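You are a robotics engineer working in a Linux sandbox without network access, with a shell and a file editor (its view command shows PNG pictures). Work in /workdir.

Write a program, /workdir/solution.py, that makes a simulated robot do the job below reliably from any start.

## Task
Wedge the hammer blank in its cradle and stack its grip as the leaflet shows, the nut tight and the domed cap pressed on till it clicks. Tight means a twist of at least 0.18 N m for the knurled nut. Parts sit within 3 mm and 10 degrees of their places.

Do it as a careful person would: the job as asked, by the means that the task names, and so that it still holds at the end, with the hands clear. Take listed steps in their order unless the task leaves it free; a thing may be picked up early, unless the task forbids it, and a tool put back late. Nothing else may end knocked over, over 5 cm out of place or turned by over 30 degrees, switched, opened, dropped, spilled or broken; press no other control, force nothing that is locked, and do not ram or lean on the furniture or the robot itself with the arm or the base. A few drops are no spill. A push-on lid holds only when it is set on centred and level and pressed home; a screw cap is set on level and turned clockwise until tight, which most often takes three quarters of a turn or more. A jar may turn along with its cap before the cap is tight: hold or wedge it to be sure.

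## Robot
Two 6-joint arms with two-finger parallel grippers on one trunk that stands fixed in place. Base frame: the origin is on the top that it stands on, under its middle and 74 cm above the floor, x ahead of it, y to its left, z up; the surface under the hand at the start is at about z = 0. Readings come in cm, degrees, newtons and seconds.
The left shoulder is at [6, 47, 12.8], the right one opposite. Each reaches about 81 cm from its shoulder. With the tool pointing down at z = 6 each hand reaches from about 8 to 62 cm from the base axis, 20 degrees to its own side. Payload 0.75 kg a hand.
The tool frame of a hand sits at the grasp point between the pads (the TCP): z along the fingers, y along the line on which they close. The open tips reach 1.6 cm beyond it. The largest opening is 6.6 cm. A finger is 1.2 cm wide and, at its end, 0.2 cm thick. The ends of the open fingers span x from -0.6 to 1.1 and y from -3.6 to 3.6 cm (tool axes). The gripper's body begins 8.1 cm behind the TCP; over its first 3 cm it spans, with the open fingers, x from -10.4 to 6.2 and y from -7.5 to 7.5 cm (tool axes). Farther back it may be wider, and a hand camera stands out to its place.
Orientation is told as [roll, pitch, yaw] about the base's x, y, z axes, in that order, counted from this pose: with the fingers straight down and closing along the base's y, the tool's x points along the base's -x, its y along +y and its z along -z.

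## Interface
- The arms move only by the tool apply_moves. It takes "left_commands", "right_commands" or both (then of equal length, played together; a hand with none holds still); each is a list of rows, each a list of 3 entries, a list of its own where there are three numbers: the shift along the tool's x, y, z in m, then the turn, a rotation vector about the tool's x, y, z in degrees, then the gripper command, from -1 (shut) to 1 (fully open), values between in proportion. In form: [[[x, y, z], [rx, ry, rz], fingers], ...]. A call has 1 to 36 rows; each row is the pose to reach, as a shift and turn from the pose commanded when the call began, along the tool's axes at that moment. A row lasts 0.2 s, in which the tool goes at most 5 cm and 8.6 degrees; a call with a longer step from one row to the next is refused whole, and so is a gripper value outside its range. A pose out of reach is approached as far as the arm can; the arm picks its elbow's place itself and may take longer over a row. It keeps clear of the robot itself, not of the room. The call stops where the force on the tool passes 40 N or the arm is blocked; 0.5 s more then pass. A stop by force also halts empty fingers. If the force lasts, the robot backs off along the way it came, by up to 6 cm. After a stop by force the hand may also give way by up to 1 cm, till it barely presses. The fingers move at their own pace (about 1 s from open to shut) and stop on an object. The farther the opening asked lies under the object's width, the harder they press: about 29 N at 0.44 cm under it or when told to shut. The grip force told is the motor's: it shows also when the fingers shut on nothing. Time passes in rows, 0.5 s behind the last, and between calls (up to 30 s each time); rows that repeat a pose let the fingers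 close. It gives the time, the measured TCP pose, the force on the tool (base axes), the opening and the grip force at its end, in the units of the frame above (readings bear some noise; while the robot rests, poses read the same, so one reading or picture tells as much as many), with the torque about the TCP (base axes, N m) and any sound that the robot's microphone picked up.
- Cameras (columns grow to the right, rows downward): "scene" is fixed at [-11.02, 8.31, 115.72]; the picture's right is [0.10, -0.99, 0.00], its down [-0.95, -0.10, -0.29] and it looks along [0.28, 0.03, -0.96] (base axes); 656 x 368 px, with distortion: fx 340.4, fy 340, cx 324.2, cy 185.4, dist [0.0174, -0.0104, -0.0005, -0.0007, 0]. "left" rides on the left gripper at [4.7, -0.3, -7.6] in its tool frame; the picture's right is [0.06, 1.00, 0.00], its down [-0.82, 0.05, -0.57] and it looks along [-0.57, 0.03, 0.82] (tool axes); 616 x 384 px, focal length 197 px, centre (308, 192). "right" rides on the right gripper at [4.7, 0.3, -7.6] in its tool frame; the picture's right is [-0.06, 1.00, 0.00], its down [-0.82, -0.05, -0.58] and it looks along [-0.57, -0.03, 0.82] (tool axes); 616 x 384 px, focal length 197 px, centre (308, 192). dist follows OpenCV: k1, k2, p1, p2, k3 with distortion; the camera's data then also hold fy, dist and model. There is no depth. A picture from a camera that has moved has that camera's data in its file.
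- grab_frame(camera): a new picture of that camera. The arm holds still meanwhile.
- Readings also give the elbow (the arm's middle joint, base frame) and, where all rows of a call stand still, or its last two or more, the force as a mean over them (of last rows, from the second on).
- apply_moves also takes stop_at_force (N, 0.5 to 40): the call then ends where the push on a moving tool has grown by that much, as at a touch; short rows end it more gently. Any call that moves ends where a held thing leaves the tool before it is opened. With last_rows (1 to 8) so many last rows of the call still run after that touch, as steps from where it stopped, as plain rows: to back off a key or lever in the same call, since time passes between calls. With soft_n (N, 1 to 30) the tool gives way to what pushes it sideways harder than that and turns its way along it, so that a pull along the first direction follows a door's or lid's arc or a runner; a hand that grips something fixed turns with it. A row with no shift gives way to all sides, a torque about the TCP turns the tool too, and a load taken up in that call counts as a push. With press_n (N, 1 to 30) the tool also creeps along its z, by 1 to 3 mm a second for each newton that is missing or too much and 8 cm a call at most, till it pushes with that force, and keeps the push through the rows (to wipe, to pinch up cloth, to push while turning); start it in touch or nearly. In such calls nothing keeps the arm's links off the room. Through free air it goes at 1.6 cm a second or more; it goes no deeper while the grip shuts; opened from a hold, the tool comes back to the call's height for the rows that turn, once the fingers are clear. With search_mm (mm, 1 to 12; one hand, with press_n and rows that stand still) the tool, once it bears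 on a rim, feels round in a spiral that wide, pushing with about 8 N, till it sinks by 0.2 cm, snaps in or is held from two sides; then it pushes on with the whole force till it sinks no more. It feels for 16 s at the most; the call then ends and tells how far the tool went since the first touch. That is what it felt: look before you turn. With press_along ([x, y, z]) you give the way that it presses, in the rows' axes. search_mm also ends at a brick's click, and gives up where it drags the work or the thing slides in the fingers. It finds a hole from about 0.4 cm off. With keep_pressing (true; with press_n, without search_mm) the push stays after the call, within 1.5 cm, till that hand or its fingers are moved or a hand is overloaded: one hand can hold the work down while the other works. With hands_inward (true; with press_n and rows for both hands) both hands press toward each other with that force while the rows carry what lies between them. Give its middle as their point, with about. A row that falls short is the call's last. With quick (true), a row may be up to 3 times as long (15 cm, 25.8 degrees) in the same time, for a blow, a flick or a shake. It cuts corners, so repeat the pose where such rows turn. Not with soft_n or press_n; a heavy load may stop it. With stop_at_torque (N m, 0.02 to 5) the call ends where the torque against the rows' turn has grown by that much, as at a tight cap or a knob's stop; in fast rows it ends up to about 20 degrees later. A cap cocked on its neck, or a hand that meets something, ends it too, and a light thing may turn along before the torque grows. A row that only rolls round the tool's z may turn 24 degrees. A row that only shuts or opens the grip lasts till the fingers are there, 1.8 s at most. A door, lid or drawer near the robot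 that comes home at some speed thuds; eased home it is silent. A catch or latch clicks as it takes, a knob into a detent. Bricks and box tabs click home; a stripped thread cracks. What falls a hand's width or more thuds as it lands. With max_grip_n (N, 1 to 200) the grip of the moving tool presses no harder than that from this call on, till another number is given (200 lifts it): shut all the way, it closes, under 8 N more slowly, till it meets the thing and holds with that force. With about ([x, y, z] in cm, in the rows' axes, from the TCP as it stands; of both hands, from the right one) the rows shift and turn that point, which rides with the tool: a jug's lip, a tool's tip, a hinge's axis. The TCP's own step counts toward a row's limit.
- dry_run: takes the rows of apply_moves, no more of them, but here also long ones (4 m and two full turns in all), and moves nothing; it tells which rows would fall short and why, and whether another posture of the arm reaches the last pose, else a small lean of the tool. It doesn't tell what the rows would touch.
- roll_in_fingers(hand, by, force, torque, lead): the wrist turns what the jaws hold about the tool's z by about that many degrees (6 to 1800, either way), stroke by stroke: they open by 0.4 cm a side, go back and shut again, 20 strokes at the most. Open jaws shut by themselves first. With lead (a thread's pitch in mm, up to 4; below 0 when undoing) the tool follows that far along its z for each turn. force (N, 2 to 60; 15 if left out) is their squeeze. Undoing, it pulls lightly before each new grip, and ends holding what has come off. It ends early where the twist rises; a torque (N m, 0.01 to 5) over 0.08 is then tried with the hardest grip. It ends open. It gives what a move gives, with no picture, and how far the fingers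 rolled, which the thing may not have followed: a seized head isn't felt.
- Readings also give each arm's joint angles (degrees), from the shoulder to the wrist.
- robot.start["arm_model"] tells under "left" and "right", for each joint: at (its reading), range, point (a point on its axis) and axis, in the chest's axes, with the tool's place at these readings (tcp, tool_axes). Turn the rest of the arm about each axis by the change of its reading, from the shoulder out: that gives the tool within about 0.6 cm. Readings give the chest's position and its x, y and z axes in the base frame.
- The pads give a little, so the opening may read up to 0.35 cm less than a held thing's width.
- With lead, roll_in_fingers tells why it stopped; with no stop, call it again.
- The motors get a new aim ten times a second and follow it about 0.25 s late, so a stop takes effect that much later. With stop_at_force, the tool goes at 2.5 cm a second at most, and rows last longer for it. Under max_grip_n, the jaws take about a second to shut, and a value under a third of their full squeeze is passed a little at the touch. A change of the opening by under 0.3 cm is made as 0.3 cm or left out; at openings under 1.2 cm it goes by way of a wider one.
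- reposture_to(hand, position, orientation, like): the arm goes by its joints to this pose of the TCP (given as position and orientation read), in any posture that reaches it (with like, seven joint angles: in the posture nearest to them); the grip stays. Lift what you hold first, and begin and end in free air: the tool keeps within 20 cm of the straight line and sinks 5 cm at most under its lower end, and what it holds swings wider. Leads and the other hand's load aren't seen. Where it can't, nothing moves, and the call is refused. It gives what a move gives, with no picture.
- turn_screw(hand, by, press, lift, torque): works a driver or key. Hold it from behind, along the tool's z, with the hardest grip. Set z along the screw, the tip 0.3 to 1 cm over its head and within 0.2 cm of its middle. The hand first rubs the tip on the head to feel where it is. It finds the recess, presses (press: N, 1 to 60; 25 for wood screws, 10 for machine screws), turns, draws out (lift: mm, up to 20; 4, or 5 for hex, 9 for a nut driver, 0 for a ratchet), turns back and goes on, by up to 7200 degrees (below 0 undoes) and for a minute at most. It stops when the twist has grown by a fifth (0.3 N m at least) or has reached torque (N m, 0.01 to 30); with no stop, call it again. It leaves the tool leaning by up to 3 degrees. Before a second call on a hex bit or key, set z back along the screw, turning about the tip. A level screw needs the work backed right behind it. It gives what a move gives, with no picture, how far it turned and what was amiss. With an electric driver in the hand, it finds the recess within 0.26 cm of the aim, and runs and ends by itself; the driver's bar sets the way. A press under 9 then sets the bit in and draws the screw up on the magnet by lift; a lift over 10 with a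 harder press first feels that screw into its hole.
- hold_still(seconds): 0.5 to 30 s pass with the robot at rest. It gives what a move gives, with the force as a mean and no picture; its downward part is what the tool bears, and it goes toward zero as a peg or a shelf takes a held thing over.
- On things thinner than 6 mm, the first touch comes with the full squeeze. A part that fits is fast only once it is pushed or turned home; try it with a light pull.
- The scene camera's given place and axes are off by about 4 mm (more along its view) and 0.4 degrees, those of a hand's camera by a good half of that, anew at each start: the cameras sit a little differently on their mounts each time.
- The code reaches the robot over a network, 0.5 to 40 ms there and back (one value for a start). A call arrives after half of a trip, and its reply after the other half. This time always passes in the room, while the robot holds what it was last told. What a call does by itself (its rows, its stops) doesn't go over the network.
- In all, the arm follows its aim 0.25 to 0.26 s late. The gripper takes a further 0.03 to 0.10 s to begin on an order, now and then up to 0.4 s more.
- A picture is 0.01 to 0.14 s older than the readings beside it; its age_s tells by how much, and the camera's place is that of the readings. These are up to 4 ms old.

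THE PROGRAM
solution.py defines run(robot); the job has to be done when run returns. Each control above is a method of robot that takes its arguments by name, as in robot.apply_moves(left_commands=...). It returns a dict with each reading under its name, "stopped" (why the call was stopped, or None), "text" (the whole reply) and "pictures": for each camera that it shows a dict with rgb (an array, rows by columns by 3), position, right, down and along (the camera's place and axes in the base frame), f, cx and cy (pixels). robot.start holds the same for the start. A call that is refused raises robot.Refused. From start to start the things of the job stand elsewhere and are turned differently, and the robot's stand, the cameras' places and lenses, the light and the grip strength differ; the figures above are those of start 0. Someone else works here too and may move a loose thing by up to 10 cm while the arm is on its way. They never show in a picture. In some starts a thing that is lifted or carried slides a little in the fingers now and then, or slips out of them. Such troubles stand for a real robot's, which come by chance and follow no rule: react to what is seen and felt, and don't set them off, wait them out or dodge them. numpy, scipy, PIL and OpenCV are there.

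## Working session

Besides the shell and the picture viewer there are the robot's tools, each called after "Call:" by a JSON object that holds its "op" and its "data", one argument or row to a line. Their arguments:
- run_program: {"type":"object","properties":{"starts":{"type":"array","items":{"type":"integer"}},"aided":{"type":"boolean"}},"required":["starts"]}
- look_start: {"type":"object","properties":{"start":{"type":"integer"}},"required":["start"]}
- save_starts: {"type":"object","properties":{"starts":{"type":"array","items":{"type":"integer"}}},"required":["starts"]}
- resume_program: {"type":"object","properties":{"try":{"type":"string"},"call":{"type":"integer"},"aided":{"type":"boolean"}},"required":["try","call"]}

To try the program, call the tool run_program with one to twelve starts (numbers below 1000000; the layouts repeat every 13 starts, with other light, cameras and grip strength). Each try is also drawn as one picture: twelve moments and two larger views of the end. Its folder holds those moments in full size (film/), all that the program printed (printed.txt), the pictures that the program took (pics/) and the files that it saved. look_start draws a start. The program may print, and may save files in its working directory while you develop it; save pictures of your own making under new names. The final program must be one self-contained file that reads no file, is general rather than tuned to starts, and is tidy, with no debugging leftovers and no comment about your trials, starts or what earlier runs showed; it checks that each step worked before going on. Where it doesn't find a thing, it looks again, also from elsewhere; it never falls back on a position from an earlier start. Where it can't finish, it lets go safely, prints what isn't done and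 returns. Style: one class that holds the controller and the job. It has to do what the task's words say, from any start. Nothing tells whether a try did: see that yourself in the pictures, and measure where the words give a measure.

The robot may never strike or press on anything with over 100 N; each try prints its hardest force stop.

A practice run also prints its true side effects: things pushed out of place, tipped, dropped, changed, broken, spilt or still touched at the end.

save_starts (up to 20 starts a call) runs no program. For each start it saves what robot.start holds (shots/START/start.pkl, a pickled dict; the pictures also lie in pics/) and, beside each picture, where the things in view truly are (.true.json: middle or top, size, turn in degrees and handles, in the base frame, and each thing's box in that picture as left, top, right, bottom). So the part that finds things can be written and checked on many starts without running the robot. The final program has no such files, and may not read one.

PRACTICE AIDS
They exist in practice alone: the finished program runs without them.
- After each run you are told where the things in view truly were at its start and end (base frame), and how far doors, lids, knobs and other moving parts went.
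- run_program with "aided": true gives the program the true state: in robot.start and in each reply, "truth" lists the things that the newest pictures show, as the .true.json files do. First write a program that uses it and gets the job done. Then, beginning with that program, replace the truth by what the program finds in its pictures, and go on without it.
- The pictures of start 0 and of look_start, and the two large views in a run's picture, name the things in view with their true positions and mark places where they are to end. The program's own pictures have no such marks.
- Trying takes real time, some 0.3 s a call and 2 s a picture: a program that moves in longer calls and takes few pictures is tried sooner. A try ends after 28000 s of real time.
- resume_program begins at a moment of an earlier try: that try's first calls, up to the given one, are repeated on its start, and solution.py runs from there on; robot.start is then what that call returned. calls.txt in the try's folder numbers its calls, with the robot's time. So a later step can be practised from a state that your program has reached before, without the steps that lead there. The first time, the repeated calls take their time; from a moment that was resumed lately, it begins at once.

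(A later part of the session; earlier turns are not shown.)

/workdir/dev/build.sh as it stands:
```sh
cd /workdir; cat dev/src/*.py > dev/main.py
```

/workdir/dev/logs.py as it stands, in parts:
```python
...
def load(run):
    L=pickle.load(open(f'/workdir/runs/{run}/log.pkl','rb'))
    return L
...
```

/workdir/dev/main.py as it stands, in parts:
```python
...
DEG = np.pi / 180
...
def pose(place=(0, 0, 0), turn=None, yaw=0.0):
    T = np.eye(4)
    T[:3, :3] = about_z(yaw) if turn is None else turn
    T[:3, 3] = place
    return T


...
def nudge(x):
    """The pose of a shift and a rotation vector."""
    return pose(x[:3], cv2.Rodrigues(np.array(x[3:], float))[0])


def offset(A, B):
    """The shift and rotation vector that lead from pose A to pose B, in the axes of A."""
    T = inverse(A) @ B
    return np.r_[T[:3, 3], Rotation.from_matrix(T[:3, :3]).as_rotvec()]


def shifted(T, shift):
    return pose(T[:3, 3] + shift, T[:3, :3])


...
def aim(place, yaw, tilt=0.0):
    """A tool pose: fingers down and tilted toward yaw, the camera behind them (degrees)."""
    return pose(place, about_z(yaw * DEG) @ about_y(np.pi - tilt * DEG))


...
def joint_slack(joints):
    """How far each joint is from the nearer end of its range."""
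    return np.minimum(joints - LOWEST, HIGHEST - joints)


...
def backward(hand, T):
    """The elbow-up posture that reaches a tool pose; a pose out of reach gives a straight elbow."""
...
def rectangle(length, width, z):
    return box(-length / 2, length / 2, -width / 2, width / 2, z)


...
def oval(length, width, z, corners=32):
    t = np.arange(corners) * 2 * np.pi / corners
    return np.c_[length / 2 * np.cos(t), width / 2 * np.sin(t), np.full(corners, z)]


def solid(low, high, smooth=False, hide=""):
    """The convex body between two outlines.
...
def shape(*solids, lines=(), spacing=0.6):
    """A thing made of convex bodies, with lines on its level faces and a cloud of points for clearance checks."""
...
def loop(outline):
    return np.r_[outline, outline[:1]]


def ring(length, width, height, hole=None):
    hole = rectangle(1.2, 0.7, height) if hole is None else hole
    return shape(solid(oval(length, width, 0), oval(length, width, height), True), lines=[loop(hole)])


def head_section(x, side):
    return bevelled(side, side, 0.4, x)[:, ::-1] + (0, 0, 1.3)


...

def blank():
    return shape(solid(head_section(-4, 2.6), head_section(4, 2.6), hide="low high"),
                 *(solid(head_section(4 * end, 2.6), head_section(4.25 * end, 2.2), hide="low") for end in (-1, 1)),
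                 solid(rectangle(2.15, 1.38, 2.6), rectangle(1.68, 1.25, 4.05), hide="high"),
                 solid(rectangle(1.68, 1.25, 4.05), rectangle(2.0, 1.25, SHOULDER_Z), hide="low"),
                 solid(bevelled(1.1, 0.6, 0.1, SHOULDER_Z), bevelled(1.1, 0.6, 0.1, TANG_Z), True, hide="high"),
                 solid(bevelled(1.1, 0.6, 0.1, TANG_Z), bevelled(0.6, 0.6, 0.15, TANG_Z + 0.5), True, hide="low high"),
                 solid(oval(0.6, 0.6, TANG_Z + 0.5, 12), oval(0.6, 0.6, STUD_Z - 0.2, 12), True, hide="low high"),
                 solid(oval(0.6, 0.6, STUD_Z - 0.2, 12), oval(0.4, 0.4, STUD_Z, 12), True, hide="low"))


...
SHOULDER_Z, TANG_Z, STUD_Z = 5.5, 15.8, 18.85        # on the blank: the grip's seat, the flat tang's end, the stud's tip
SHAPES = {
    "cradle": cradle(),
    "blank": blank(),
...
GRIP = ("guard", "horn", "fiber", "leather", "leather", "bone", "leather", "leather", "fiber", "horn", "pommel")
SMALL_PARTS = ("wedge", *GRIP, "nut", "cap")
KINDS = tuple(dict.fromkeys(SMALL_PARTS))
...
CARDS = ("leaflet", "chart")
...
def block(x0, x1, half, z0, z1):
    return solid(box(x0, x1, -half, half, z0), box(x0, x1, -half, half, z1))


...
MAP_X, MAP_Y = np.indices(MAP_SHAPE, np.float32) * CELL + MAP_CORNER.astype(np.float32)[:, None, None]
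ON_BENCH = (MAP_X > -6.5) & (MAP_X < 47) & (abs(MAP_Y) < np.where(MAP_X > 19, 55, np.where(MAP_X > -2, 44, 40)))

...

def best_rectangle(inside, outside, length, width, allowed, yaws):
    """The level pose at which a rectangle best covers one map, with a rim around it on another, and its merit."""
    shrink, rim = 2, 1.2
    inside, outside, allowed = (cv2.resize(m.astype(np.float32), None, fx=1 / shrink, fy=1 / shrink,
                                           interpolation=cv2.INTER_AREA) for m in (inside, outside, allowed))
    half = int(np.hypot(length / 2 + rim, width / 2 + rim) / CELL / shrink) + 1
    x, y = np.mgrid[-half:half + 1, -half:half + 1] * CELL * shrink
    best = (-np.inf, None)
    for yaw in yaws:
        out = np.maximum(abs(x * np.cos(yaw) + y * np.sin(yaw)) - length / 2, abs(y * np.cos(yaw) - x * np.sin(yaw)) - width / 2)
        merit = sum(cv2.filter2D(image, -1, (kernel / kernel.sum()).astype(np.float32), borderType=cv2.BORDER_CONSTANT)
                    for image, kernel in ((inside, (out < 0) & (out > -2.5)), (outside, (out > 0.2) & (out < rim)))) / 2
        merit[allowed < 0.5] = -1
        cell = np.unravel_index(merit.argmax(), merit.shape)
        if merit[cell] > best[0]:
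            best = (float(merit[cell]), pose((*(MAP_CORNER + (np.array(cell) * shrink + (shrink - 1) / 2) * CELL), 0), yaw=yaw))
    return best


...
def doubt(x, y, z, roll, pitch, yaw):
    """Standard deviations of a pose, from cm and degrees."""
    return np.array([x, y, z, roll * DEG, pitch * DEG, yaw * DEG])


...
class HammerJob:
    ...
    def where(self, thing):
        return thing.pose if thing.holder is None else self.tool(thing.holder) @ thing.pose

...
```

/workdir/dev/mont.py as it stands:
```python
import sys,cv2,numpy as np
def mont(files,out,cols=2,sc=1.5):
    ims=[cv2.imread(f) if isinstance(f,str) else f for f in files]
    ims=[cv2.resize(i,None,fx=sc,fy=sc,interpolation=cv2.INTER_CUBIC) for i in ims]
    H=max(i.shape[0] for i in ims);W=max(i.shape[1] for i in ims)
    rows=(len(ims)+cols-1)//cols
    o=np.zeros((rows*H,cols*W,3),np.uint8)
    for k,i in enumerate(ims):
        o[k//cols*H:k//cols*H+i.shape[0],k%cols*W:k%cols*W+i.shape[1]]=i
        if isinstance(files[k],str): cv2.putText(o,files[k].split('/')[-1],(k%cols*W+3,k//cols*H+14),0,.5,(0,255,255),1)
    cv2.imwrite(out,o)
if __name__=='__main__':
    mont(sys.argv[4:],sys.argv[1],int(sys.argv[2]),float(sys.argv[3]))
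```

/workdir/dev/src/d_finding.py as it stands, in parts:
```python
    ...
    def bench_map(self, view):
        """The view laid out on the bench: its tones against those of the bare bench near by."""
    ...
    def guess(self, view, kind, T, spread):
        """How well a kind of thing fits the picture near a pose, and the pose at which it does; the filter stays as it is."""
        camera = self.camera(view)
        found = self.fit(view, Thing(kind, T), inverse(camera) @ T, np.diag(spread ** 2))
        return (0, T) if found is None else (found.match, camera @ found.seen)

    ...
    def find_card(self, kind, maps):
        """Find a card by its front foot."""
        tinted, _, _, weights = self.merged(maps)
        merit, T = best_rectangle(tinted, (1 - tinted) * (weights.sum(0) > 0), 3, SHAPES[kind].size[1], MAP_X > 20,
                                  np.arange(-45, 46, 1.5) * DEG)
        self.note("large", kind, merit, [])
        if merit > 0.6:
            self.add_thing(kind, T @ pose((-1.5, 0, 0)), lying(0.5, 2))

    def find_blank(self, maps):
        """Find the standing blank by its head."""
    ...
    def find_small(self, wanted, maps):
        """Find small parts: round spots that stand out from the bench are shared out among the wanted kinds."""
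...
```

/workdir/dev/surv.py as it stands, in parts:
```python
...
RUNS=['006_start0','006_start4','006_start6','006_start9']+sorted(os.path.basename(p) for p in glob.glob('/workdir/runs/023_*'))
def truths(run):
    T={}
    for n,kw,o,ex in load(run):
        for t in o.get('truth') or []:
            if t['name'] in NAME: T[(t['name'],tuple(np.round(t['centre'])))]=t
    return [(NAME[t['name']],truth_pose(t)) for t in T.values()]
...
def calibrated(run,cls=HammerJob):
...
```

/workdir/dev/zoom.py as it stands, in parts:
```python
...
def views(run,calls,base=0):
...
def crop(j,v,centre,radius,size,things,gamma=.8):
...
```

```bash
cd /workdir; cat dev/surv.py; echo ------; cat tmp/t34.py; echo ------; cat tmp/t35.py; echo -----; cat dev/offline.py; echo -----; cat tmp/t12.py; echo -----; cat dev/zoom.py; echo -----; cat dev/pics.py; echo -----; cat dev/harness.py; echo -----; cat dev/logs.py; echo ----; cat dev/e16.py dev/e17.py; ls; ls tries runs 2>/dev/null
```

```text
import sys;sys.path.insert(0,'/workdir/dev')
from viz import *
import glob,os,time
RUNS=['006_start0','006_start4','006_start6','006_start9']+sorted(os.path.basename(p) for p in glob.glob('/workdir/runs/023_*'))
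def truths(run):
    T={}
    for n,kw,o,ex in load(run):
        for t in o.get('truth') or []:
            if t['name'] in NAME: T[(t['name'],tuple(np.round(t['centre'])))]=t
    return [(NAME[t['name']],truth_pose(t)) for t in T.values()]
def truth_pose(t):
    k=NAME[t['name']]; c=np.array(t['centre'],float); y=t['yaw']*DEG
    if k in CARDS: return pose((c[0],c[1],0),yaw=y+np.pi/2)@pose((-9.65,0,0))
    return pose((c[0],c[1],0),yaw=y)
def calibrated(run,cls=HammerJob):
    R=Replay(run); j=cls(R); V=[]; done=set(); S=[d for d in R.shots if d['cam']!='scene']
    home=[d for d in S if abs(d['rd'][d['cam']+'_position'][1])>33 and d['rd'][d['cam']+'_position'][0]>24]
    S=[d for d in S if not any(d is e for e in home)]
    for d in S:
        v=R.view(j,d); V.append(v)
        if v.hand not in done:
            if j.find_cradle(v): done.add(v.hand)
        else: j.observe(v,j.the('cradle'))
    for d in home: V.append(R.view(j,d)); j.observe(V[-1],j.the('cradle'))
    return j,V
------
import sys;sys.path.insert(0,'dev')
from surv import *
class J(HammerJob):
    def note(s,*w): s.log.append(w)
for k in map(int,sys.argv[1:]):
    run=RUNS[k]; J.log=[]; j,V=calibrated(run,J); t=time.time(); B=[j.bench_map(v) for v in V]
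    for kind in CARDS: j.find_card(kind,B)
    j.find_blank(B)
    t1=time.time(); j.find_small(SMALL_PARTS,B); TT=truths(run)
    print(run,'%.1f %.1f'%(t1-t,time.time()-t1),[(w[1][:2],round(w[2],2),[float(x) for x in w[3][:3]]) for w in j.log if w[0]=='large'])
    off=np.median([min((t.pose[:2,3]-T[:2,3] for t in j.things),key=np.linalg.norm) for kind,T in TT],0)
    for kind,T in TT:
        c=[t for t in j.things if t.kind==kind]
        d=min([(np.linalg.norm(t.pose[:2,3]-T[:2,3]-off),0 if kind in ROUND else abs((heading(t.pose)-heading(T)+np.pi/2)%np.pi-np.pi/2)/DEG) for t in c],default=(99,0))
        if d[0]>.8 or d[1]>10: print('   BAD',kind,T[:2,3],np.array(d))
    good=[];junk=[]
    for w in j.log:
        if w[0]=='spot':
            m=[kind for kind,T in TT if np.linalg.norm(T[:2,3]-w[1][:2])<1.8 and kind in KINDS]
            if m:
                own=w[4][KINDS.index(m[0])]; o=np.delete(w[4],KINDS.index(m[0])); good.append('%s %.2f %.1f/%.1f%s'%(m[0][:3],w[2],own,own-o.max(),np.delete(KINDS,KINDS.index(m[0]))[o.argmax()][:2] if own-o.max()<1 else ''))
            elif w[4].max()>2: junk.append('%.0f,%.0f %.2f %.1f%s'%(w[1][0],w[1][1],w[2],w[4].max(),KINDS[w[4].argmax()][:2]))
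    print('   ',' | '.join(g for g in good if not g[-1].isdigit() or float(g.split()[1])<.1 or float(g.split()[2].split('/')[0])<5)); print('    junk',' | '.join(junk),flush=True)
------
import sys;sys.path.insert(0,'dev')
from surv import *
class J(HammerJob):
    def note(s,*w): s.log.append(w)
out=[]
for k in map(int,sys.argv[1:]):
    run=RUNS[k]; J.log=[]; j,V=calibrated(run,J); B=[j.bench_map(v) for v in V]
    for kind in CARDS: j.find_card(kind,B)
    j.find_blank(B)
    c,d,l,w=j.merged(B); print([(t.kind,t.pose[:2,3]) for t in j.things],j.log); im=np.dstack([d*255,c*255,(w.sum(0)>0)*60]).astype(np.uint8).copy()
    for kind,T in truths(run):
        cv2.circle(im,tuple(np.round((T[:2,3]-MAP_CORNER)/CELL).astype(int)[::-1].tolist()),2,(0,0,255),-1)
    for t in j.things:
        P=apply(t.pose,t.model.solids[0].corners[:4]); cv2.polylines(im,[np.round((P[:,:2]-MAP_CORNER)/CELL).astype(np.int32)[:,::-1]],True,(255,0,255))
    out.append(im[::-1,::-1].copy())
mont(out,'tmp/a.png',2,1)
-----
import sys;sys.path.insert(0,'/workdir/dev')
from viz import *
import pickle,json,glob,time
PX={0:((70,86),(281,87),(303,106),(401,130),(234,176)),1:((132,81),(342,78),(380,116),(480,109),(283,183)),2:((82,103),(293,95),(340,114),(439,128),(267,181)),3:((112,71),(328,73),(383,130),(473,90),(287,176)),4:((78,93),(288,89),(333,91),(428,65),(268,170)),5:((120,62),(330,97),(354,107),(448,139),(288,178)),6:((112,100),(320,122),(348,88),(445,110),(291,177)),7:((122,68),(333,85),(393,97),(487,63),(291,173)),8:((105,101),(315,106),(347,129),(447,126),(264,201)),9:((70,64),(283,66),(303,69),(404,64),(236,177)),10:((103,124),(313,122),(332,118),(432,123),(288,175)),11:((72,83),(284,62),(302,76),(403,65),(256,177)),12:((124,71),(336,73),(363,100),(460,120),(283,172))}
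def truth_pose(t):
    k=NAME[t['name']]; c=np.array(t['centre'],float); y=t['yaw']*DEG
    if k in CARDS: return pose((c[0],c[1],0),yaw=y+np.pi/2)@pose((-9.65,0,0))
    return pose((c[0],c[1],0),yaw=y)
def layout(s,cls=HammerJob):
    class R: start=pickle.load(open(f'/workdir/shots/{s}/start.pkl','rb'))
    j=cls(R); P=[55-np.array(p[::-1])/5 for p in PX[s%13]]
    for k,a,b in (('leaflet',P[0],P[1]),('chart',P[2],P[3])):
        d=a-b; j.add_thing(k,pose((*(a+b)/2,0),yaw=np.arctan2(d[1],d[0])-np.pi/2),lying(.1,1))
    j.add_thing('cradle',pose((P[4][0]-1.2,P[4][1],0),yaw=-np.pi/2),lying(.1,1))
    T={}
    for f in glob.glob(f'/workdir/shots/{s}/pics/*.true.json'):
        for t in json.load(open(f))['things']: T[(t['name'],tuple(t['centre']))]=t
    for t in T.values():
        if NAME.get(t['name']) not in (None,)+CARDS: j.add_thing(NAME[t['name']],truth_pose(t),lying(.1,1))
    return j
def setpose(j,h,T):
    j.reply=dict(j.reply); j.reply[h+'_position']=T[:3,3]; j.reply[h+'_orientation']=Rotation.from_matrix(T[:3,:3]@about_y(np.pi).T).as_euler('xyz',degrees=True)
def tilt(g): z=g.pose[:3,2]; x=g.pose[:3,0]; return round(np.degrees(np.arctan2(-x[2],-z[2])))
-----
import sys;sys.path.insert(0,'dev')
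from offline import *
for s in map(int,sys.argv[1:]):
    j=layout(s); t0=time.time(); out=[]
    for h in HANDS: setpose(j,h,HOME[h])
    for k in ('blank',)+SMALL_PARTS:
        th=next((t for t in j.things if t.kind==k and not t.built),None)
        if th is None: out.append(k+'?'); continue
        txt=k[:3]
        for _ in range(3):
            try: tr=j.plan_trip(th)
            except Setback as e: txt+=' FAIL(%d fits,%d takes)'%(len(j.ways_to_fit(th)),len(j.ways_to_take(th,th.pose))); th.pose=j.berths(th)[0][0]; break
            txt+=' %s%d/%.1f'%(tr.hand[0].upper(),tilt(tr.grasp),tr.strain); th.pose=tr.end
            if k=='wedge' and tr.last: txt+=' w%.1f '%tr.grasp.width+str((j.posture(tr.hand,tr.end@tr.grasp.pose)/DEG).round())
            if tr.last: break
        if k not in('blank','wedge'): th.pose=j.the('blank').pose@pose((0,0,j.seat_height()))
        th.built=True; out.append(txt)
    print(s,'%.0fs'%(time.time()-t0),' | '.join(out),flush=True)
-----
# usage: zoom.py run kind cols size calls... : crops around a thing (first of the kind that is held, else last built, else first) with its edges
import sys,os;sys.path.insert(0,'/workdir/dev')
from viz import *
def views(run,calls,base=0):
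    L=load(run); want=[]
    for a in calls:
        if '-' in a: p,q=map(int,a.split('-')); want+=[i for i in range(p,q+1) if 0<i-base<len(L) and L[i-base][0]=='grab_frame']
        else: want.append(int(a))
    for c in want:
        i=c-base; n,kw,o,ex=L[i]; h=kw['camera']; rd=next(L[k][2] for k in range(i,-1,-1) if 'left_position' in L[k][2])
        ex=L[min(i+1,len(L)-1)][3]
        j=HammerJob.__new__(HammerJob); j.reply=rd; j.errors=ex['errors']; j.mount=ex['mount']; j.covariance=np.zeros((36,36)); j.last_look={h:np.zeros(6)}
        j.random=np.random.default_rng(0)
        j.things=[SimpleNamespace(kind=k,pose=T,holder=hd,built=b) for k,T,hd,b in ex['things']]
        class R:
            @staticmethod
            def grab_frame(camera): return unpack(o)
        j.robot=R; yield c,j,HammerJob.look(j,h)
def crop(j,v,centre,radius,size,things,gamma=.8):
    p=apply(inverse(j.camera(v)),centre); u=project(v.lens,p); r=max(radius*v.lens[0]/max(p[2],1),12); sc=size/2/r
    M=np.array([[-sc,0,size/2+sc*u[0]],[0,-sc,size/2+sc*u[1]]]); im=cv2.warpAffine(v.rgb[:,:,::-1],M,(size,size),flags=cv2.INTER_CUBIC).astype(float)
    lo,hi=np.percentile(im[im>0],(.5,99.5)) if (im>0).any() else (0,255); im=(255*np.clip((im-lo)/(hi-lo+1),0,1)**gamma).astype(np.uint8)
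    for t in things:
        if t.holder not in (None,v.hand): continue
        seen=j.seen_pose(v,t); P,_=j.visible_edges(v,t,seen)
        for w in project(v.lens,apply(seen,P))@M[:,:2].T+M[:,2]: cv2.circle(im,(int(round(w[0])),int(round(w[1]))),1,(0,255,255) if t.holder is None else (255,0,255),-1)
    return im
if __name__=='__main__':
    run,kind,cols,size=sys.argv[1],sys.argv[2],int(sys.argv[3]),int(sys.argv[4]); out=[]
    for c,j,v in views(run,sys.argv[5:],int(os.environ.get('BASE',0))):
        k=kind.split(':')
        t=sorted([t for t in j.things if t.kind==k[0] or k[0]=='held' and t.holder==v.hand],key=lambda t:(t.holder is None,not t.built))
        if not t: continue
        t=t[0]; m=SHAPES[t.kind]
        im=crop(j,v,apply(j.where(t),m.middle if len(k)<2 else (0,0,float(k[1]))),m.radius*1.1 if len(k)<3 else float(k[2]),size,[] if os.environ.get('RAW') else j.things)
        cv2.putText(im,str(c),(3,16),0,.6,(0,255,0),2); out.append(im)
    mont(out,'/workdir/tmp/a.png',cols,1)
-----
# usage: pics.py run cols scale crop(x0,x1,y0,y1|all) calls...   overlays the job's belief right after the picture
import sys;sys.path.insert(0,'/workdir/dev')
from viz import *
run,cols,sc,crop=sys.argv[1],int(sys.argv[2]),float(sys.argv[3]),sys.argv[4]
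L=load(run); out=[]
import os,re
base=int(os.environ.get('BASE',0))
want=[]
for a in sys.argv[5:]:
    if '-' in a: p,q=map(int,a.split('-')); want+=[i for i in range(p,q+1) if i-base<len(L) and L[i-base][0]=='grab_frame']
    else: want.append(int(a))
for c in want:
    i=c-base; n,kw,o,ex=L[i]; h=kw['camera']; rd=next(L[k][2] for k in range(i,-1,-1) if 'left_position' in L[k][2])
    ex=L[min(i+1,len(L)-1)][3]
    j=HammerJob.__new__(HammerJob); j.reply=rd; j.errors=ex['errors']; j.mount=ex['mount']; j.covariance=np.zeros((36,36)); j.last_look={h:np.zeros(6)}
    j.things=[SimpleNamespace(kind=k,pose=T,holder=hd,built=b) for k,T,hd,b in ex['things']] if not os.environ.get('RAW') else []
    class R:
        @staticmethod
        def grab_frame(camera): return unpack(o)
    j.robot=R; im=overlay(j,HammerJob.look(j,h),sc)
    if crop!='all': x0,x1,y0,y1=[int(float(v)*sc) for v in crop.split(',')]; im=im[y0:y1,x0:x1].copy()
    cv2.putText(im,str(c),(3,16),0,.6,(0,255,0),2); out.append(im)
mont(out,'/workdir/tmp/a.png',cols,1)
-----


# ---- development harness (not part of the final program) ----
import pickle as _pk, traceback as _tb, time as _tm
class _Rec:
    def __init__(s, robot):
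        s._r = robot; s.start = robot.start; s.Refused = robot.Refused; s.log = [('start', {}, s._pack(robot.start), {})]; s.job = None
    def _pack(s, o):
        d = dict(o)
        d['pictures'] = {c: dict(p, rgb=cv2.imencode('.png', p['rgb'])[1]) for c, p in o.get('pictures', {}).items()}
        return d
    def __getattr__(s, name):
        def call(**kw):
            extra = s.job.state() if s.job is not None and hasattr(s.job, 'state') else {}
            try:
                o = getattr(s._r, name)(**kw)
            except s.Refused as e:
                s.log.append((name, kw, {'refused': str(e)}, extra)); print('REFUSED', name, e); raise
            s.log.append((name, kw, s._pack(o), extra))
            return o
        return call
def run(robot):
    rec = _Rec(robot); t = _tm.time()
    try:
        rec.job = Dev(rec); rec.job.main()
    except Exception:
        print(_tb.format_exc())
    finally:
        print('calls', len(rec.log) - 1, 'real', round(_tm.time() - t), 'cpu', round(_tm.process_time()))
        _pk.dump(rec.log, open('log.pkl', 'wb'))
-----
import pickle,cv2,glob,numpy as np
def load(run):
    L=pickle.load(open(f'/workdir/runs/{run}/log.pkl','rb'))
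    return L
def unpack(o):
    o=dict(o); o['pictures']={c:dict(p,rgb=cv2.imdecode(p['rgb'],1)) for c,p in o.get('pictures',{}).items()}; return o
def shots(run):
    out=[];last=None
    for i,(n,kw,o,ex) in enumerate(load(run)):
        if 'left_position' in o: last=o
        if n=='grab_frame':
            c=kw['camera']; out.append(dict(i=i,cam=c,pic=unpack(o)['pictures'][c],rd=last,truth=o.get('truth'),ex=ex))
    return out
----
class Dev(DevBase):
    def main(s):
        blank,cap,nut=s.the('blank'),s.the('cap'),s.the('nut'); hand='left'
        nut.built=False
        def rep(tag):
            e=s.extra(); s.look(hand); s.note(tag,'%.1f'%(s.joints(hand)[5]/DEG),s.reply[hand+'_moment'][2],s.reply[hand+'_grip_width'],s.true('nut')[0][:2],s.true('blank')[0][:2],e)
        s.slide(hand,raised(s.tool(hand),-3.3))
        for q in (.16,.19,.22,.25,.28):
            s.grip_nut(hand,nut,0)
            s.roll(hand,16,3,stop_at_torque=q); rep('slow %.2f'%q)
            s.set_jaws(hand,3.5)
        for q in (.22,.26):
            s.grip_nut(hand,nut,0)
            s.roll(hand,40,14,stop_at_torque=q); rep('fast %.2f'%q)
            s.set_jaws(hand,3.5)
        for q in (.2,.26):
            s.grip_nut(hand,nut,0)
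            s.reply=s.robot.roll_in_fingers(hand=hand,by=40,force=29,torque=q,lead=1.0); rep('rif %.2f'%q); s.guess_command(hand)
            s.set_jaws(hand,3.5)
        s.slide(hand,raised(s.tool(hand),3.5)); nut.built=True
        while True:
            trip=s.plan_trip(cap); s.note('trip',trip.hand,trip.last,trip.strain); s.take(cap,trip)
            if trip.last: break
            s.set_down(cap,trip.end)
        hand=trip.hand; s.checkpoint('capheld')
        s.note('in hand',cap.pose[:3,3])
        def rep(tag):
            e=s.extra(); s.look(hand); s.note(tag,s.tool(hand)[:3,3],s.reply[hand+'_wrist_force'],s.reply[hand+'_grip_width'],s.true('cap'),s.true('blank')[0][:2],e)
        seat=s.over_stud(cap,trip.end,(.07,.07),(.28,.38)); s.checkpoint('capon')
        rep('on')
        for h in (.3,0,-.4,-.8,-1.2,-1.6,-2,-2.4):
            left=s.lower(cap,raised(seat,h)); rep('lower %.1f left %.2f'%(h,left))
            if 'click' in s.reply['text']: break
class Dev(DevBase):
    def main(s):
        s.aided_survey()
        s.make_way('right'); s.robot.grab_frame(camera='scene')
dev
pics
runs
shots
solution.py
start0
tmp
runs:
002_start0
003_start0
004_start0
006_start0
006_start10
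006_start4
006_start6
006_start8
006_start9
007_start0
008_start0
009_start0
010_start0
011_start0
012_start0
013_start0
014_start0
015_start0
016_start0
017_start0
018_start0
019_start0
020_start0
021_start0
022_start0
023_start14
023_start15
023_start16
023_start18
023_start20
023_start21
023_start23
023_start24
023_start25
```

View /workdir/start0/pics/000_scene.png

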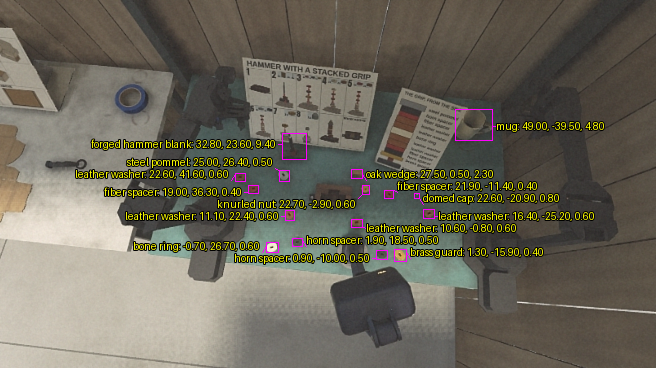

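```bash
cd /workdir; grep -v -e '  fit' -e settle runs/022_start0/notes.txt | cut -c1-260 | head -50; echo; grep -B12 confirm runs/017_start0/notes.txt | grep -e 'confirm' -e 'fit guard' -e 'fit horn' -e 'fit fiber' -e 'fit leather' -e 'fit bone' -e 'fit pommel' | cut -c1-130 | awk '{k=$1; if (k!=p) print; p=k}' | head -30; grep -e stroke -e twist runs/021_start0/notes.txt | cut -c1-160
```

```text
550 923s slow 0.16 15.7 0.13 2.54 ([18.0, 8.0, 17.9], 44.0) ([18.0, 8.0, 10.2], -91.0) []
556 930s slow 0.19 15.1 0.17 2.54 ([18.0, 8.0, 17.9], 43.0) ([18.0, 8.0, 10.2], -91.0) []
562 936s slow 0.22 15.2 0.13 2.54 ([18.0, 8.0, 17.9], 43.0) ([18.0, 8.0, 10.2], -91.0) []
568 943s slow 0.25 15.2 0.07 2.54 ([18.0, 8.0, 17.8], 42.0) ([18.0, 8.0, 10.2], -91.0) []
575 951s slow 0.28 15.6 0.15 2.54 ([18.0, 8.0, 17.9], 42.0) ([18.0, 8.0, 10.2], -91.0) []
582 958s fast 0.22 36.4 -0.20 2.54 ([18.0, 8.0, 17.8], 29.0) ([18.0, 8.0, 10.2], -90.0) ['stopped in row 5 (left hand): the torque grew by the amount asked; the commanded pose is now the measured one']
588 964s fast 0.26 22.8 -0.25 2.54 ([18.0, 8.0, 17.8], 14.0) ([18.0, 8.0, 10.2], -90.0) ['stopped in row 4 (left hand): the torque grew by the amount asked; the commanded pose is now the measured one']
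594 1024s rif 0.20 70.4 0.13 6.51 ([18.0, 8.0, 17.8], -10.0) ([18.0, 8.0, 10.2], -90.0) ['fingers rolled: 40.0', 'strokes: 2']
603 1045s rif 0.26 78.9 -0.05 4.02 ([18.0, 8.0, 17.8], -11.0) ([18.0, 8.0, 10.2], -90.0) ['fingers rolled: 13.0', 'strokes: 2', 'stopped: the twist at the wrist rose to the torque asked for']
605 1048s trip right False 1.78
621 1092s trip right True 0.94
633 1112s CHECKPOINT capheld
633 1112s in hand [ 0.37 -0.06  1.85]
640 1122s ready [-0.01  0.15  0.72]
641 1124s down [ 0.03 -0.14 -0.6 ]
641 1124s CHECKPOINT capon
642 1124s on [17.74  7.58 20.96] [-0.1, -2.5, -2.8] 1.48 [([18.0, 7.8, 19.8], 147.0, [1.6, 1.6, 1.6])] ([18.0, 7.9, 10.2], -90.0) []
644 1125s lower 0.3 left 0.04 [17.65  7.72 20.75] [3.3, 12.2, 4.2] 1.48 [([17.9, 8.0, 19.6], 147.0, [1.6, 1.6, 1.6])] ([17.9, 8.0, 10.2], -90.0) []
646 1127s lower 0.0 left 0.31 [17.57  7.69 20.73] [-0.7, -1.5, -1.5] 1.48 [([17.8, 7.9, 19.6], 147.0, [1.6, 1.6, 1.6])] ([17.9, 8.0, 10.2], -90.0) []
648 1128s lower -0.4 left 0.71 [17.73  7.68 20.72] [1.5, 5.8, 3.9] 1.48 [([18.0, 8.0, 19.6], 147.0, [1.6, 1.6, 1.6])] ([18.0, 8.0, 10.2], -90.0) []
650 1130s lower -0.8 left 1.07 [17.69  7.78 20.68] [0.9, 9.3, 7.4] 1.48 [([18.0, 8.0, 19.6], 147.0, [1.6, 1.6, 1.6])] ([18.0, 8.0, 10.2], -90.0) []
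652 1132s lower -1.2 left 1.37 [17.72  7.66 20.58] [-0.4, -7.5, -0.9] 1.48 [([18.0, 7.9, 19.5], 147.0, [1.6, 1.6, 1.6])] ([18.0, 8.0, 10.2], -90.0) ['heard: snap']
654 1134s lower -1.6 left 1.76 [17.74  7.71 20.57] [0.3, 5.0, 12.4] 1.48 [([18.0, 8.0, 19.5], 147.0, [1.6, 1.6, 1.6])] ([18.0, 8.0, 10.2], -90.0) []
656 1136s lower -2.0 left 2.15 [17.71  7.7  20.55] [-0.2, -3.2, 5.0] 1.48 [([18.0, 8.0, 19.5], 146.0, [1.6, 1.6, 1.6])] ([18.0, 8.0, 10.2], -90.0) []
658 1139s lower -2.4 left 2.50 [17.75  7.72 20.5 ] [0.7, -1.3, 12.7] 1.48 [([18.0, 8.0, 19.5], 146.0, [1.6, 1.6, 1.6])] ([18.0, 8.0, 10.2], -90.0) []

150 242s   fit guard 0.86 94 0 [ 0.01  0.   -0.  ] [-0.28 -0.57  0.63]
152 244s   fit guard 0.88 94 0 [ 0.  0. -0.] [-0.17 -0.05  0.59]
157 252s   fit guard 0.84 76 2 [-0.03  0.04  0.2 ] [ 0.26 -0.57 -1.56]
171 272s   fit horn 0.75 93 0 [-0.05  0.01  0.05] [-0.04  0.58 -0.23]
178 284s   fit horn 0.69 57 1 [-0.05  0.01  0.23] [-0.14 -0.55  0.07]
191 302s   fit fiber 0.78 75 0 [-0.02 -0.    0.01] [ 0.14  0.09 -0.15]
197 312s   fit fiber 0.82 67 3 [-0.12 -0.05  0.16] [-0.53 -0.75  0.89]
211 341s   fit leather 0.89 80 0 [-0.04 -0.    0.02] [-0.03  0.25 -0.  ]
218 352s   fit leather 0.79 90 1 [-0.02  0.02  0.13] [-0.26 -0.32 -0.06]
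232 376s   fit leather 0.80 84 0 [-0.03  0.    0.06] [0.23 0.7  0.04]
239 387s   fit leather 0.78 40 1 [ 0.05 -0.03  0.07] [0.15 0.2  1.49]
252 418s   fit bone 0.79 94 0 [-0.01 -0.    0.  ] [ 0.08  0.06 -0.04]
258 428s   fit bone 0.84 66 1 [ 0.01 -0.    0.15] [-0.23 -0.13  1.55]
288 481s   fit leather 0.70 93 0 [-0.02 -0.    0.02] [-0.08 -0.15  0.1 ]
295 492s   fit leather 0.82 88 6 [-0.21  0.02  0.23] [ 0.44  0.67 -3.62]
326 543s   fit leather 0.77 95 0 [-0.02 -0.    0.02] [-0.08  0.31  0.07]
332 553s   fit leather 0.81 69 1 [ 0.01 -0.    0.09] [-0.2   0.16  0.72]
347 583s   fit fiber 0.73 83 0 [-0.01 -0.    0.01] [-0.14  0.15 -0.44]
353 592s   fit fiber 0.83 77 1 [-0.09  0.03  0.11] [-0.06 -0.37  0.5 ]
382 640s   fit horn 0.85 87 0 [-0. -0. -0.] [0.02 0.11 0.07]
388 649s   fit horn 0.79 91 2 [-0.12 -0.01  0.1 ] [ 0.41  0.38 -0.44]
417 699s   fit pommel 0.74 100 0 [ 0.01 -0.   -0.01] [ 0.18 -0.41  0.27]
424 713s   fit pommel 0.76 107 2 [-0.08  0.03 -0.05] [ 0.19 -0.01  0.88]
451 762s stroke 0.41 True 0.13 154.67 [([18.0, 8.0, 18.5], 173.0, [2.7, 2.7, 1.2])]
457 776s stroke 0.41 True 0.14 154.65 [([18.0, 8.0, 18.4], -133.0, [2.7, 2.7, 1.2])]
463 793s stroke 0.31 True 0.12 154.63 [([18.0, 8.0, 18.3], -83.0, [2.7, 2.7, 1.2])]
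469 806s stroke 0.20 True 0.12 154.93 [([18.0, 8.0, 18.2], -32.0, [2.7, 2.7, 1.2])]
476 823s stroke 0.08 True 0.18 154.79 [([18.0, 8.0, 18.1], 20.0, [2.7, 2.7, 1.2])]
481 837s stroke 0 True 0.09 154.29 [([18.0, 8.0, 18.1], 70.0, [2.7, 2.7, 1.2])]
486 850s stroke 0 True 0.08 154.35 [([18.0, 8.0, 18.0], 120.0, [2.7, 2.7, 1.2])]
491 860s stroke 0 False -0.22 -61.37 [([18.0, 8.0, 17.9], 175.0, [2.7, 2.7, 1.2])]
498 868s twist 0.12 [([18.0, 8.0, 17.9], 73.0, [2.7, 2.7, 1.2])] []
504 874s twist 0.10 [([18.0, 8.0, 17.9], 54.0, [2.7, 2.7, 1.2])] []
510 880s twist 0.14 [([18.0, 8.0, 17.9], 47.0, [2.7, 2.7, 1.2])] []
516 886s twist 0.13 [([18.0, 8.0, 17.9], 46.0, [2.7, 2.7, 1.2])] []
522 892s twist 0.16 [([18.0, 8.0, 17.9], 46.0, [2.7, 2.7, 1.2])] []
528 898s twist 0.14 [([18.0, 8.0, 17.9], 45.0, [2.7, 2.7, 1.2])] []
534 904s twist 0.16 [([18.0, 8.0, 17.9], 45.0, [2.7, 2.7, 1.2])] []
540 910s twist 0.14 [([18.0, 8.0, 17.9], 44.0, [2.7, 2.7, 1.2])] []
```

```bash
cd /workdir; cat dev/viz.py; ls runs/022_start0 runs/022_start0/film | head -40; tail -5 runs/022_start0/calls.txt | cut -c1-200
```

```text
import sys; sys.path.insert(0,'/workdir/dev')
from main import *
from logs import *
from mont import mont
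np.set_printoptions(precision=2,suppress=True,linewidth=200)
NAME={'forged hammer blank':'blank','oak wedge':'wedge','brass guard':'guard','horn spacer':'horn','fiber spacer':'fiber','leather washer':'leather','bone ring':'bone','steel pommel':'pommel','knurled nut':'nut','domed cap':'cap','leaflet':'leaflet','grip chart':'chart'}
def overlay(job,view,sc=2,fing=False,gamma=.7):
    im=cv2.resize((255*(view.rgb[:,:,::-1]/255.)**gamma).astype(np.uint8),None,fx=sc,fy=sc,interpolation=cv2.INTER_CUBIC)
    for t in job.things:
        if t.holder not in (None,view.hand): continue
        seen=job.seen_pose(view,t); P,_=job.visible_edges(view,t,seen)
        for u in (project(view.lens,apply(seen,P))+.5)*sc-.5: cv2.circle(im,(int(round(u[0])),int(round(u[1]))),1 if sc>2.5 else 0,(0,255,255),-1)
    if fing:
        for p in view.fingers:
            o=cv2.convexHull((project(view.lens,apply(inverse(job.camera_on_tool(view.hand)),p.corners))*sc).astype(np.int32)); cv2.polylines(im,[o],True,(0,0,255),1)
    return im[::-1,::-1].copy()
class Replay:
    def __init__(s,run): s.start=unpack(load(run)[0][2]); s.shots=shots(run)
    def grab_frame(s,camera): return {'pictures':{camera:s.now['pic']}}
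    def view(s,job,d):
        s.now=d; job.reply=d['rd']; return job.look(d['cam'])
runs/022_start0:
calls.txt
cp_capheld_633.pkl
cp_capon_641.pkl
film
film.png
log.pkl
notes.txt
pics
printed.txt
solution.py

runs/022_start0/film:
00_713s.png
01_752s.png
02_793s.png
03_793s.png
04_837s.png
05_882s.png
06_930s.png
07_1024s.png
08_1078s.png
09_1078s.png
10_1136s.png
11_1139s.png
654 1134.3 s grab_frame
655 1136.5 s apply_moves
656 1136.5 s grab_frame
657 1138.7 s apply_moves
658 1138.7 s grab_frame
```

```bash
cd /workdir; cat > tmp/t36.py <<'E'
import sys;sys.path.insert(0,'dev')
from logs import *
import glob,os,collections
C=collections.Counter()
for p in sorted(glob.glob('runs/0*')):
    try: L=load(os.path.basename(p))
    except Exception: continue
    for n,kw,o,ex in L:
        if o.get('stopped'): C[(n,o['stopped'][:140])]+=1
        for l in o.get('text','').split('\n'):
            if l.startswith('heard'): C[l]+=1
        for k in o: 
            if not k.startswith(('left_','right_','chest')): C['key '+k]+=1
for k,v in C.items(): print(v,k)
E
python tmp/t36.py
cat > tmp/t37.py <<'E'
import sys;sys.path.insert(0,'dev')
from main import *
np.set_printoptions(precision=0,suppress=True)
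for x,y,z,yaw,t in ((17,14,27,-90,0),(22,14,29,0,0),(14,12,26,-135,0),(8,20,26,-90,-10),(18,27,28,-80,-15),(30,22,27,-60,0),(28,10,26,-170,0),(4,20,26,-150,-10),(26,30,28,70,0),(28,28,28,150,0),(27,32,28,-170,10),(30,6,26,-45,-10),(12,22,26,-170,0),(24,26,27,45,0),(29,20,27,-135,0)):
    q=backward('left',aim((x,y,z),yaw,t)); print((x,y,z,yaw,t),q/DEG,joint_slack(q).min()/DEG)
E
python tmp/t37.py
```

```text
(17, 14, 27, -90, 0) [-72.  -2.  84.  -0.  98.  18.] 22.26687491173303
(22, 14, 29, 0, 0) [-64.   3.  75.   0. 103. -64.] 17.442956285180852
(14, 12, 26, -135, 0) [-77.   0.  84.  -0.  96.  58.] 23.82806105678715
(8, 20, 26, -90, -10) [-86. -10.  96.   1. 104.   4.] 15.59002469439561
(18, 27, 28, -80, -15) [-63. -14.  96.   5. 112.  18.] 8.10232148161731
(30, 22, 27, -60, 0) [-46.  -2.  84.  -0.  98.  14.] 22.30914377930412
(28, 10, 26, -170, 0) [-59.  15.  64.  -0. 101. 111.] 18.82672210097101
(4, 20, 26, -150, -10) [-100.  -13.   98.    8.  101.   51.] 19.210443317108854
(26, 30, 28, 70, 0) [ -40.  -18.   98.    0.   99. -110.] 20.790643073524134
(28, 28, 28, 150, 0) [-41. -12.  93.  -0.  99. 169.] -1.184916125118417
(27, 32, 28, -170, 10) [-31. -14.  95.  -7. 106. 138.] 14.150383478497186
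(30, 6, 26, -45, -10) [-59.  46.  11.  -3. 133. -16.] -12.7819170457497
(12, 22, 26, -170, 0) [-77. -19. 103.  -0.  96.  93.] 24.455665822696027
(24, 26, 27, 45, 0) [-49. -15.  98.   0.  97. -94.] 22.93707962944681
(29, 20, 27, -135, 0) [-50.  -0.  82.  -0.  98.  85.] 22.024185417055488Traceback (most recent call last):
  File "/workdir/tmp/t36.py", line 8, in <module>
    for n,kw,o,ex in L:
        ^^^^^^^^^
ValueError: too many values to unpack (expected 4)
```

```bash
cd /workdir; sed -i 's/for n,kw,o,ex in L:/for n,kw,o,*ex in L:/' tmp/t36.py; python tmp/t36.py
```

```text
Traceback (most recent call last):
  File "/workdir/tmp/t36.py", line 9, in <module>
    if o.get('stopped'): C[(n,o['stopped'][:140])]+=1
       ^^^^^
AttributeError: 'str' object has no attribute 'get'
```

```bash
cd /workdir; sed -i "s#runs/0\*#runs/0[0-9][0-9]*#; s/    for n,kw,o,\*ex in L:/    for n,kw,o,ex in [e for e in L if len(e)==4 and isinstance(e[2],dict)]:/" tmp/t36.py; python tmp/t36.py
```

```text
1889 key stopped
1889 key text
1259 key time
1692 key truth
1889 key pictures
31 key arm_model
259 key right joints allow a turn about the tool's z of
947 key left joints allow a turn about the tool's z of
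625 key taken
2 key the right upper arm leant on something, up to 36 N
10 key hardest press of base, trunk or arm so far
2 key refused
1 ('apply_moves', 'stopped in row 7 (right hand): the arm was blocked (upper arm on something outside); the commanded pose is now the measured one')
1 key the right upper arm leant on something, up to 45 N
17 key stops so far
1 key stopped in row 7 (right hand)
1 key the right upper arm leant on something, up to 25 N
15 key left hand would fall short
3 key every row is in reach
1 ('apply_moves', 'stopped in row 15 (left hand): the force on the tool passed its limit at 40 N (the readings are from after the stop); the commanded pose is ')
1 key stopped in row 15 (left hand)
4 key the left tool went since the first touch
1 ('apply_moves', 'stopped in row 3 (left hand): it sank and bears again, or is held from two sides; the commanded pose is now the measured one')
1 key stopped in row 3 (left hand)
5 key fingers rolled
5 key strokes
2 ('roll_in_fingers', 'the arm has no room for the strokes')
1 ('apply_moves', 'stopped in row 14 (left hand): the torque grew by the amount asked; the commanded pose is now the measured one')
1 key stopped in row 14 (left hand)
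1 ('apply_moves', 'stopped in row 5 (left hand): the held thing left the tool; the commanded pose is now the measured one')
2 key stopped in row 5 (left hand)
1 ('apply_moves', 'stopped in row 7 (left hand): the torque grew by the amount asked; the commanded pose is now the measured one')
1 key stopped in row 7 (left hand)
1 ('apply_moves', 'stopped in row 5 (left hand): the torque grew by the amount asked; the commanded pose is now the measured one')
1 ('apply_moves', 'stopped in row 4 (left hand): the torque grew by the amount asked; the commanded pose is now the measured one')
2 key stopped in row 4 (left hand)
1 ('apply_moves', 'stopped in row 4 (left hand): the held thing left the tool; the commanded pose is now the measured one')
1 ('roll_in_fingers', 'the twist at the wrist rose to the torque asked for')
1 heard: snap
1 key heard
17 key head pan, tilt
```

```bash
cd /workdir; cp -r dev/src tmp/src_old; python - <<'E'
import re
def sub(path, old, new, count=1):
    s=open(path).read(); assert old in s, (path, old[:60]); open(path,'w').write(s.replace(old,new,count))
A='dev/src/a_geometry.py'
sub(A,'''def shifted(T, shift):''','''def carried_over(T):
    """The matrix that turns a small nudge of a frame into that of a pose which rides with it."""
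    back = T[:3, :3].T
    return np.block([[back, back @ np.cross(T[:3, 3], np.eye(3))], [np.zeros((3, 3)), back]])


def shifted(T, shift):''')
sub(A,'''def ring(length, width, height, hole=None):
    hole = rectangle(1.2, 0.7, height) if hole is None else hole
    return shape(solid(oval(length, width, 0), oval(length, width, height), True), lines=[loop(hole)])
''','''def disc(kind, z=0.0, hide=""):
    length, width, height = RINGS[kind]
    return solid(oval(length, width, z), oval(length, width, z + height), True, hide)


def ring(kind):
    height = RINGS[kind][2]
    return shape(disc(kind), lines=[loop(oval(0.72, 0.72, height, 16) if kind == "nut" else rectangle(1.2, 0.7, height))])


def stack_height(stack):
    """The height on the blank of the top of a stack of rings."""
    return SHOULDER_Z + sum(RINGS[kind][2] for kind in stack)
''')
sub(A,'''def blank():
    return shape(solid(head_section(-4, 2.6), head_section(4, 2.6), hide="low high"),''','''def blank(stack=()):
    """The blank as it stands on its head, with some rings on its tang."""
    rings = [disc(kind, stack_height(stack[:k]), "low" * (k > 0) + "high" * (kind in stack[k + 1:k + 2])) for k, kind in enumerate(stack)]
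    return shape(solid(head_section(-4, 2.6), head_section(4, 2.6), hide="low high"), *rings,''')
sub(A,'''SHAPES = {
    "cradle"''','''RINGS = {"guard": (4.0, 3.0, 0.8), "horn": (3.2, 2.6, 1.0), "fiber": (3.2, 2.6, 0.8), "leather": (3.45, 2.73, 1.1),
         "bone": (3.6, 2.95, 1.2), "pommel": (4.0, 3.2, 1.0), "nut": (2.64, 2.64, 1.2)}
SHAPES = {
    "cradle"''')
s=open(A).read()
s=re.sub(r'    "guard": ring\(4.0.*?    "cap"', '    **{kind: ring(kind) for kind in RINGS},\n    "cap"', s, flags=re.S); open(A,'w').write(s)

B='dev/src/b_pictures.py'
sub(B,'np.where(MAP_X > 19, 55,','np.where(MAP_X > 14, 55,')
sub(B,'''def best_rectangle(inside, outside, length, width, allowed, yaws):
    """The level pose at which a rectangle best covers one map, with a rim around it on another, and its merit."""''','''def best_rectangle(inside, outside, length, width, allowed, yaws, back=np.inf):
    """How well and at which pose a rectangle best covers one map, with a rim on another that runs so far back."""''')
sub(B,'''        out = np.maximum(abs(x * np.cos(yaw) + y * np.sin(yaw)) - length / 2, abs(y * np.cos(yaw) - x * np.sin(yaw)) - width / 2)
''','''        along = x * np.cos(yaw) + y * np.sin(yaw)
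        out = np.maximum(abs(along) - length / 2, abs(y * np.cos(yaw) - x * np.sin(yaw)) - width / 2)
''')
sub(B,'''((inside, (out < 0) & (out > -2.5)), (outside, (out > 0.2) & (out < rim)))) / 2''','''((inside, out < 0), (outside, (out > 0.2) & (out < rim) & (along < back)))) / 2''')
D='dev/src/d_finding.py'
sub(D,'''(weights.sum(0) > 0), 3, SHAPES[kind].size[1], MAP_X > 20,
                                  np.arange(-45, 46, 1.5) * DEG)''','''(weights.sum(0) > 0), 6, SHAPES[kind].size[1], MAP_X > 20,
                                  np.arange(-45, 46, 1.5) * DEG, back=0)''')
sub(D,'pose((-1.5, 0, 0))','pose((-3, 0, 0))')
E
sh dev/build.sh; python - <<'E'
import sys;sys.path.insert(0,'/workdir/dev')
from main import *
T=nudge(np.array([1,2,3,.3,.2,.5])); x=np.array([1,2,-1,3,-2,1.])*1e-5
print(offset(T,nudge(x)@T)/1e-5, carried_over(T)@x/1e-5)
print(len(blank(GRIP).cloud),len(blank().cloud))
E
(python tmp/t34.py 0 1 2 3 4 5 6 > tmp/o1.txt 2>&1 &  python tmp/t34.py 7 8 9 10 11 12 > tmp/o2.txt 2>&1; wait); cat tmp/o1.txt tmp/o2.txt
```

```text
[-9.80919626  0.37555815  6.1350065   1.46770167 -2.66043977  2.18355491] [-9.80910519  0.37574016  6.13516705  1.46770167 -2.66043977  2.18355491]
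859 323
006_start0 4.4 9.7 [('le', 0.93, []), ('ch', 0.95, []), ('bl', np.float64(0.79), [0.55])]
    gua 0.27 6.2/-1.1po | hor 0.26 6.0/0.8fi
    junk 10,37 0.09 2.2ho | 10,-37 0.08 2.0ca | 15,0 0.08 2.3we
006_start4 4.1 9.5 [('le', 0.95, []), ('ch', 0.94, []), ('bl', np.float64(0.72), [0.61])]
   BAD cap [ 19.9 -27.2] [46.08  0.  ]
    bon 0.25 6.3/-0.1po | cap 0.23 3.6/2.0
    junk 27,19 0.19 4.0ca | 27,30 0.19 3.7ca
006_start6 3.7 9.2 [('le', 0.96, []), ('ch', 0.94, []), ('bl', np.float64(0.75), [0.48])]
    
    junk 16,-9 0.09 2.3ho
006_start9 3.7 10.0 [('le', 0.91, []), ('ch', 0.85, []), ('bl', np.float64(0.61), [0.76])]
   BAD leaflet [41.95 19.87] [24.89  1.  ]
   BAD chart [ 41.26 -15.01] [45.71  3.  ]
    bon 0.28 6.1/-0.2po | cap 0.20 3.7/2.3
    junk 16,15 0.15 2.2ho | 23,-29 0.15 3.2ca
023_start14 3.2 10.5 [('le', 0.94, []), ('ch', 0.95, []), ('bl', np.float64(0.84), [0.35])]
    gua 0.25 7.1/-0.4po
    junk 5,6 0.09 2.7gu
023_start15 3.1 9.4 [('le', 0.94, []), ('ch', 0.93, []), ('bl', np.float64(0.72), [0.52])]
    hor 0.24 4.9/0.3bo
    junk 7,-16 0.08 2.1ca
023_start16 2.5 8.5 [('le', 0.95, []), ('ch', 0.94, []), ('bl', np.float64(0.74), [0.47])]
    
    junk 16,-9 0.06 3.0ho
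023_start18 3.4 9.1 [('le', 0.95, []), ('ch', 0.95, []), ('bl', np.float64(0.8), [0.81])]
    
    junk 
023_start20 3.2 9.6 [('le', 0.95, []), ('ch', 0.95, []), ('bl', np.float64(0.8), [0.43])]
    
    junk 2,-37 0.09 3.2ho | 20,-9 0.09 2.4ho | -6,-4 0.08 2.3ca | 20,5 0.08 2.7ho
023_start21 3.5 9.3 [('le', 0.96, []), ('ch', 0.95, []), ('bl', np.float64(0.74), [0.56])]
    
    junk 37,-44 0.09 2.4ca
023_start23 3.6 10.3 [('le', 0.96, []), ('ch', 0.94, []), ('bl', np.float64(0.75), [0.31])]
    
    junk 16,-9 0.09 2.7ho
023_start24 2.5 10.3 [('le', 0.94, []), ('ch', 0.94, []), ('bl', np.float64(0.81), [0.39])]
    bon 0.21 6.8/0.7gu | gua 0.17 6.5/0.5po
    junk 16,-38 0.16 2.1ca | 18,-31 0.10 2.1ca | 16,43 0.10 3.2ca
023_start25 3.3 9.8 [('le', 0.95, []), ('ch', 0.93, []), ('bl', np.float64(0.76), [1.06])]
    hor 0.27 4.8/0.9ca | bon 0.23 5.7/-0.1gu | gua 0.14 5.8/0.0po
    junk 
```

```bash
cd /workdir; cat > tmp/t38.py <<'E'
import sys;sys.path.insert(0,'dev')
from surv import *
from zoom import crop
class J(HammerJob):
    def note(s,*w): pass
    def rate(s,views,place,spread):
        m,p=super().rate(views,place,spread); k=KINDS.index('cap')
        if m[k]>2.6 and m.argmax()==k:
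            for v in (views+views[-1:]*2)[:3]:
                mt,T=s.guess(v,'cap',p[k],doubt(0.2, 0.2, 0.08, 0.5, 0.5, 6))
                im=crop(s,v,place,3.5,150,[]); cv2.putText(im,'%.0f,%.0f %.1f %.2f'%(place[0],place[1],m[k],mt),(3,12),0,.42,(0,255,0),1); out.append(im)
        return m,p
out=[]
for k in map(int,sys.argv[1:]):
    run=RUNS[k]; j,V=calibrated(run,J); B=[j.bench_map(v) for v in V]
    for kind in CARDS: j.find_card(kind,B)
    j.find_blank(B); j.find_small(SMALL_PARTS,B); print(k,[T[:2,3] for kind,T in truths(run) if kind=='cap'])
mont(out,'tmp/a.png',9,1)
E
python tmp/t38.py 0 1 3 5 11
```

```text
0 [array([ 22.6, -20.9])]
1 [array([ 19.9, -27.2])]
3 [array([ 20.9, -13.9])]
5 [array([ 14.9, -14.4])]
11 [array([ 25.5, -28.9])]
```

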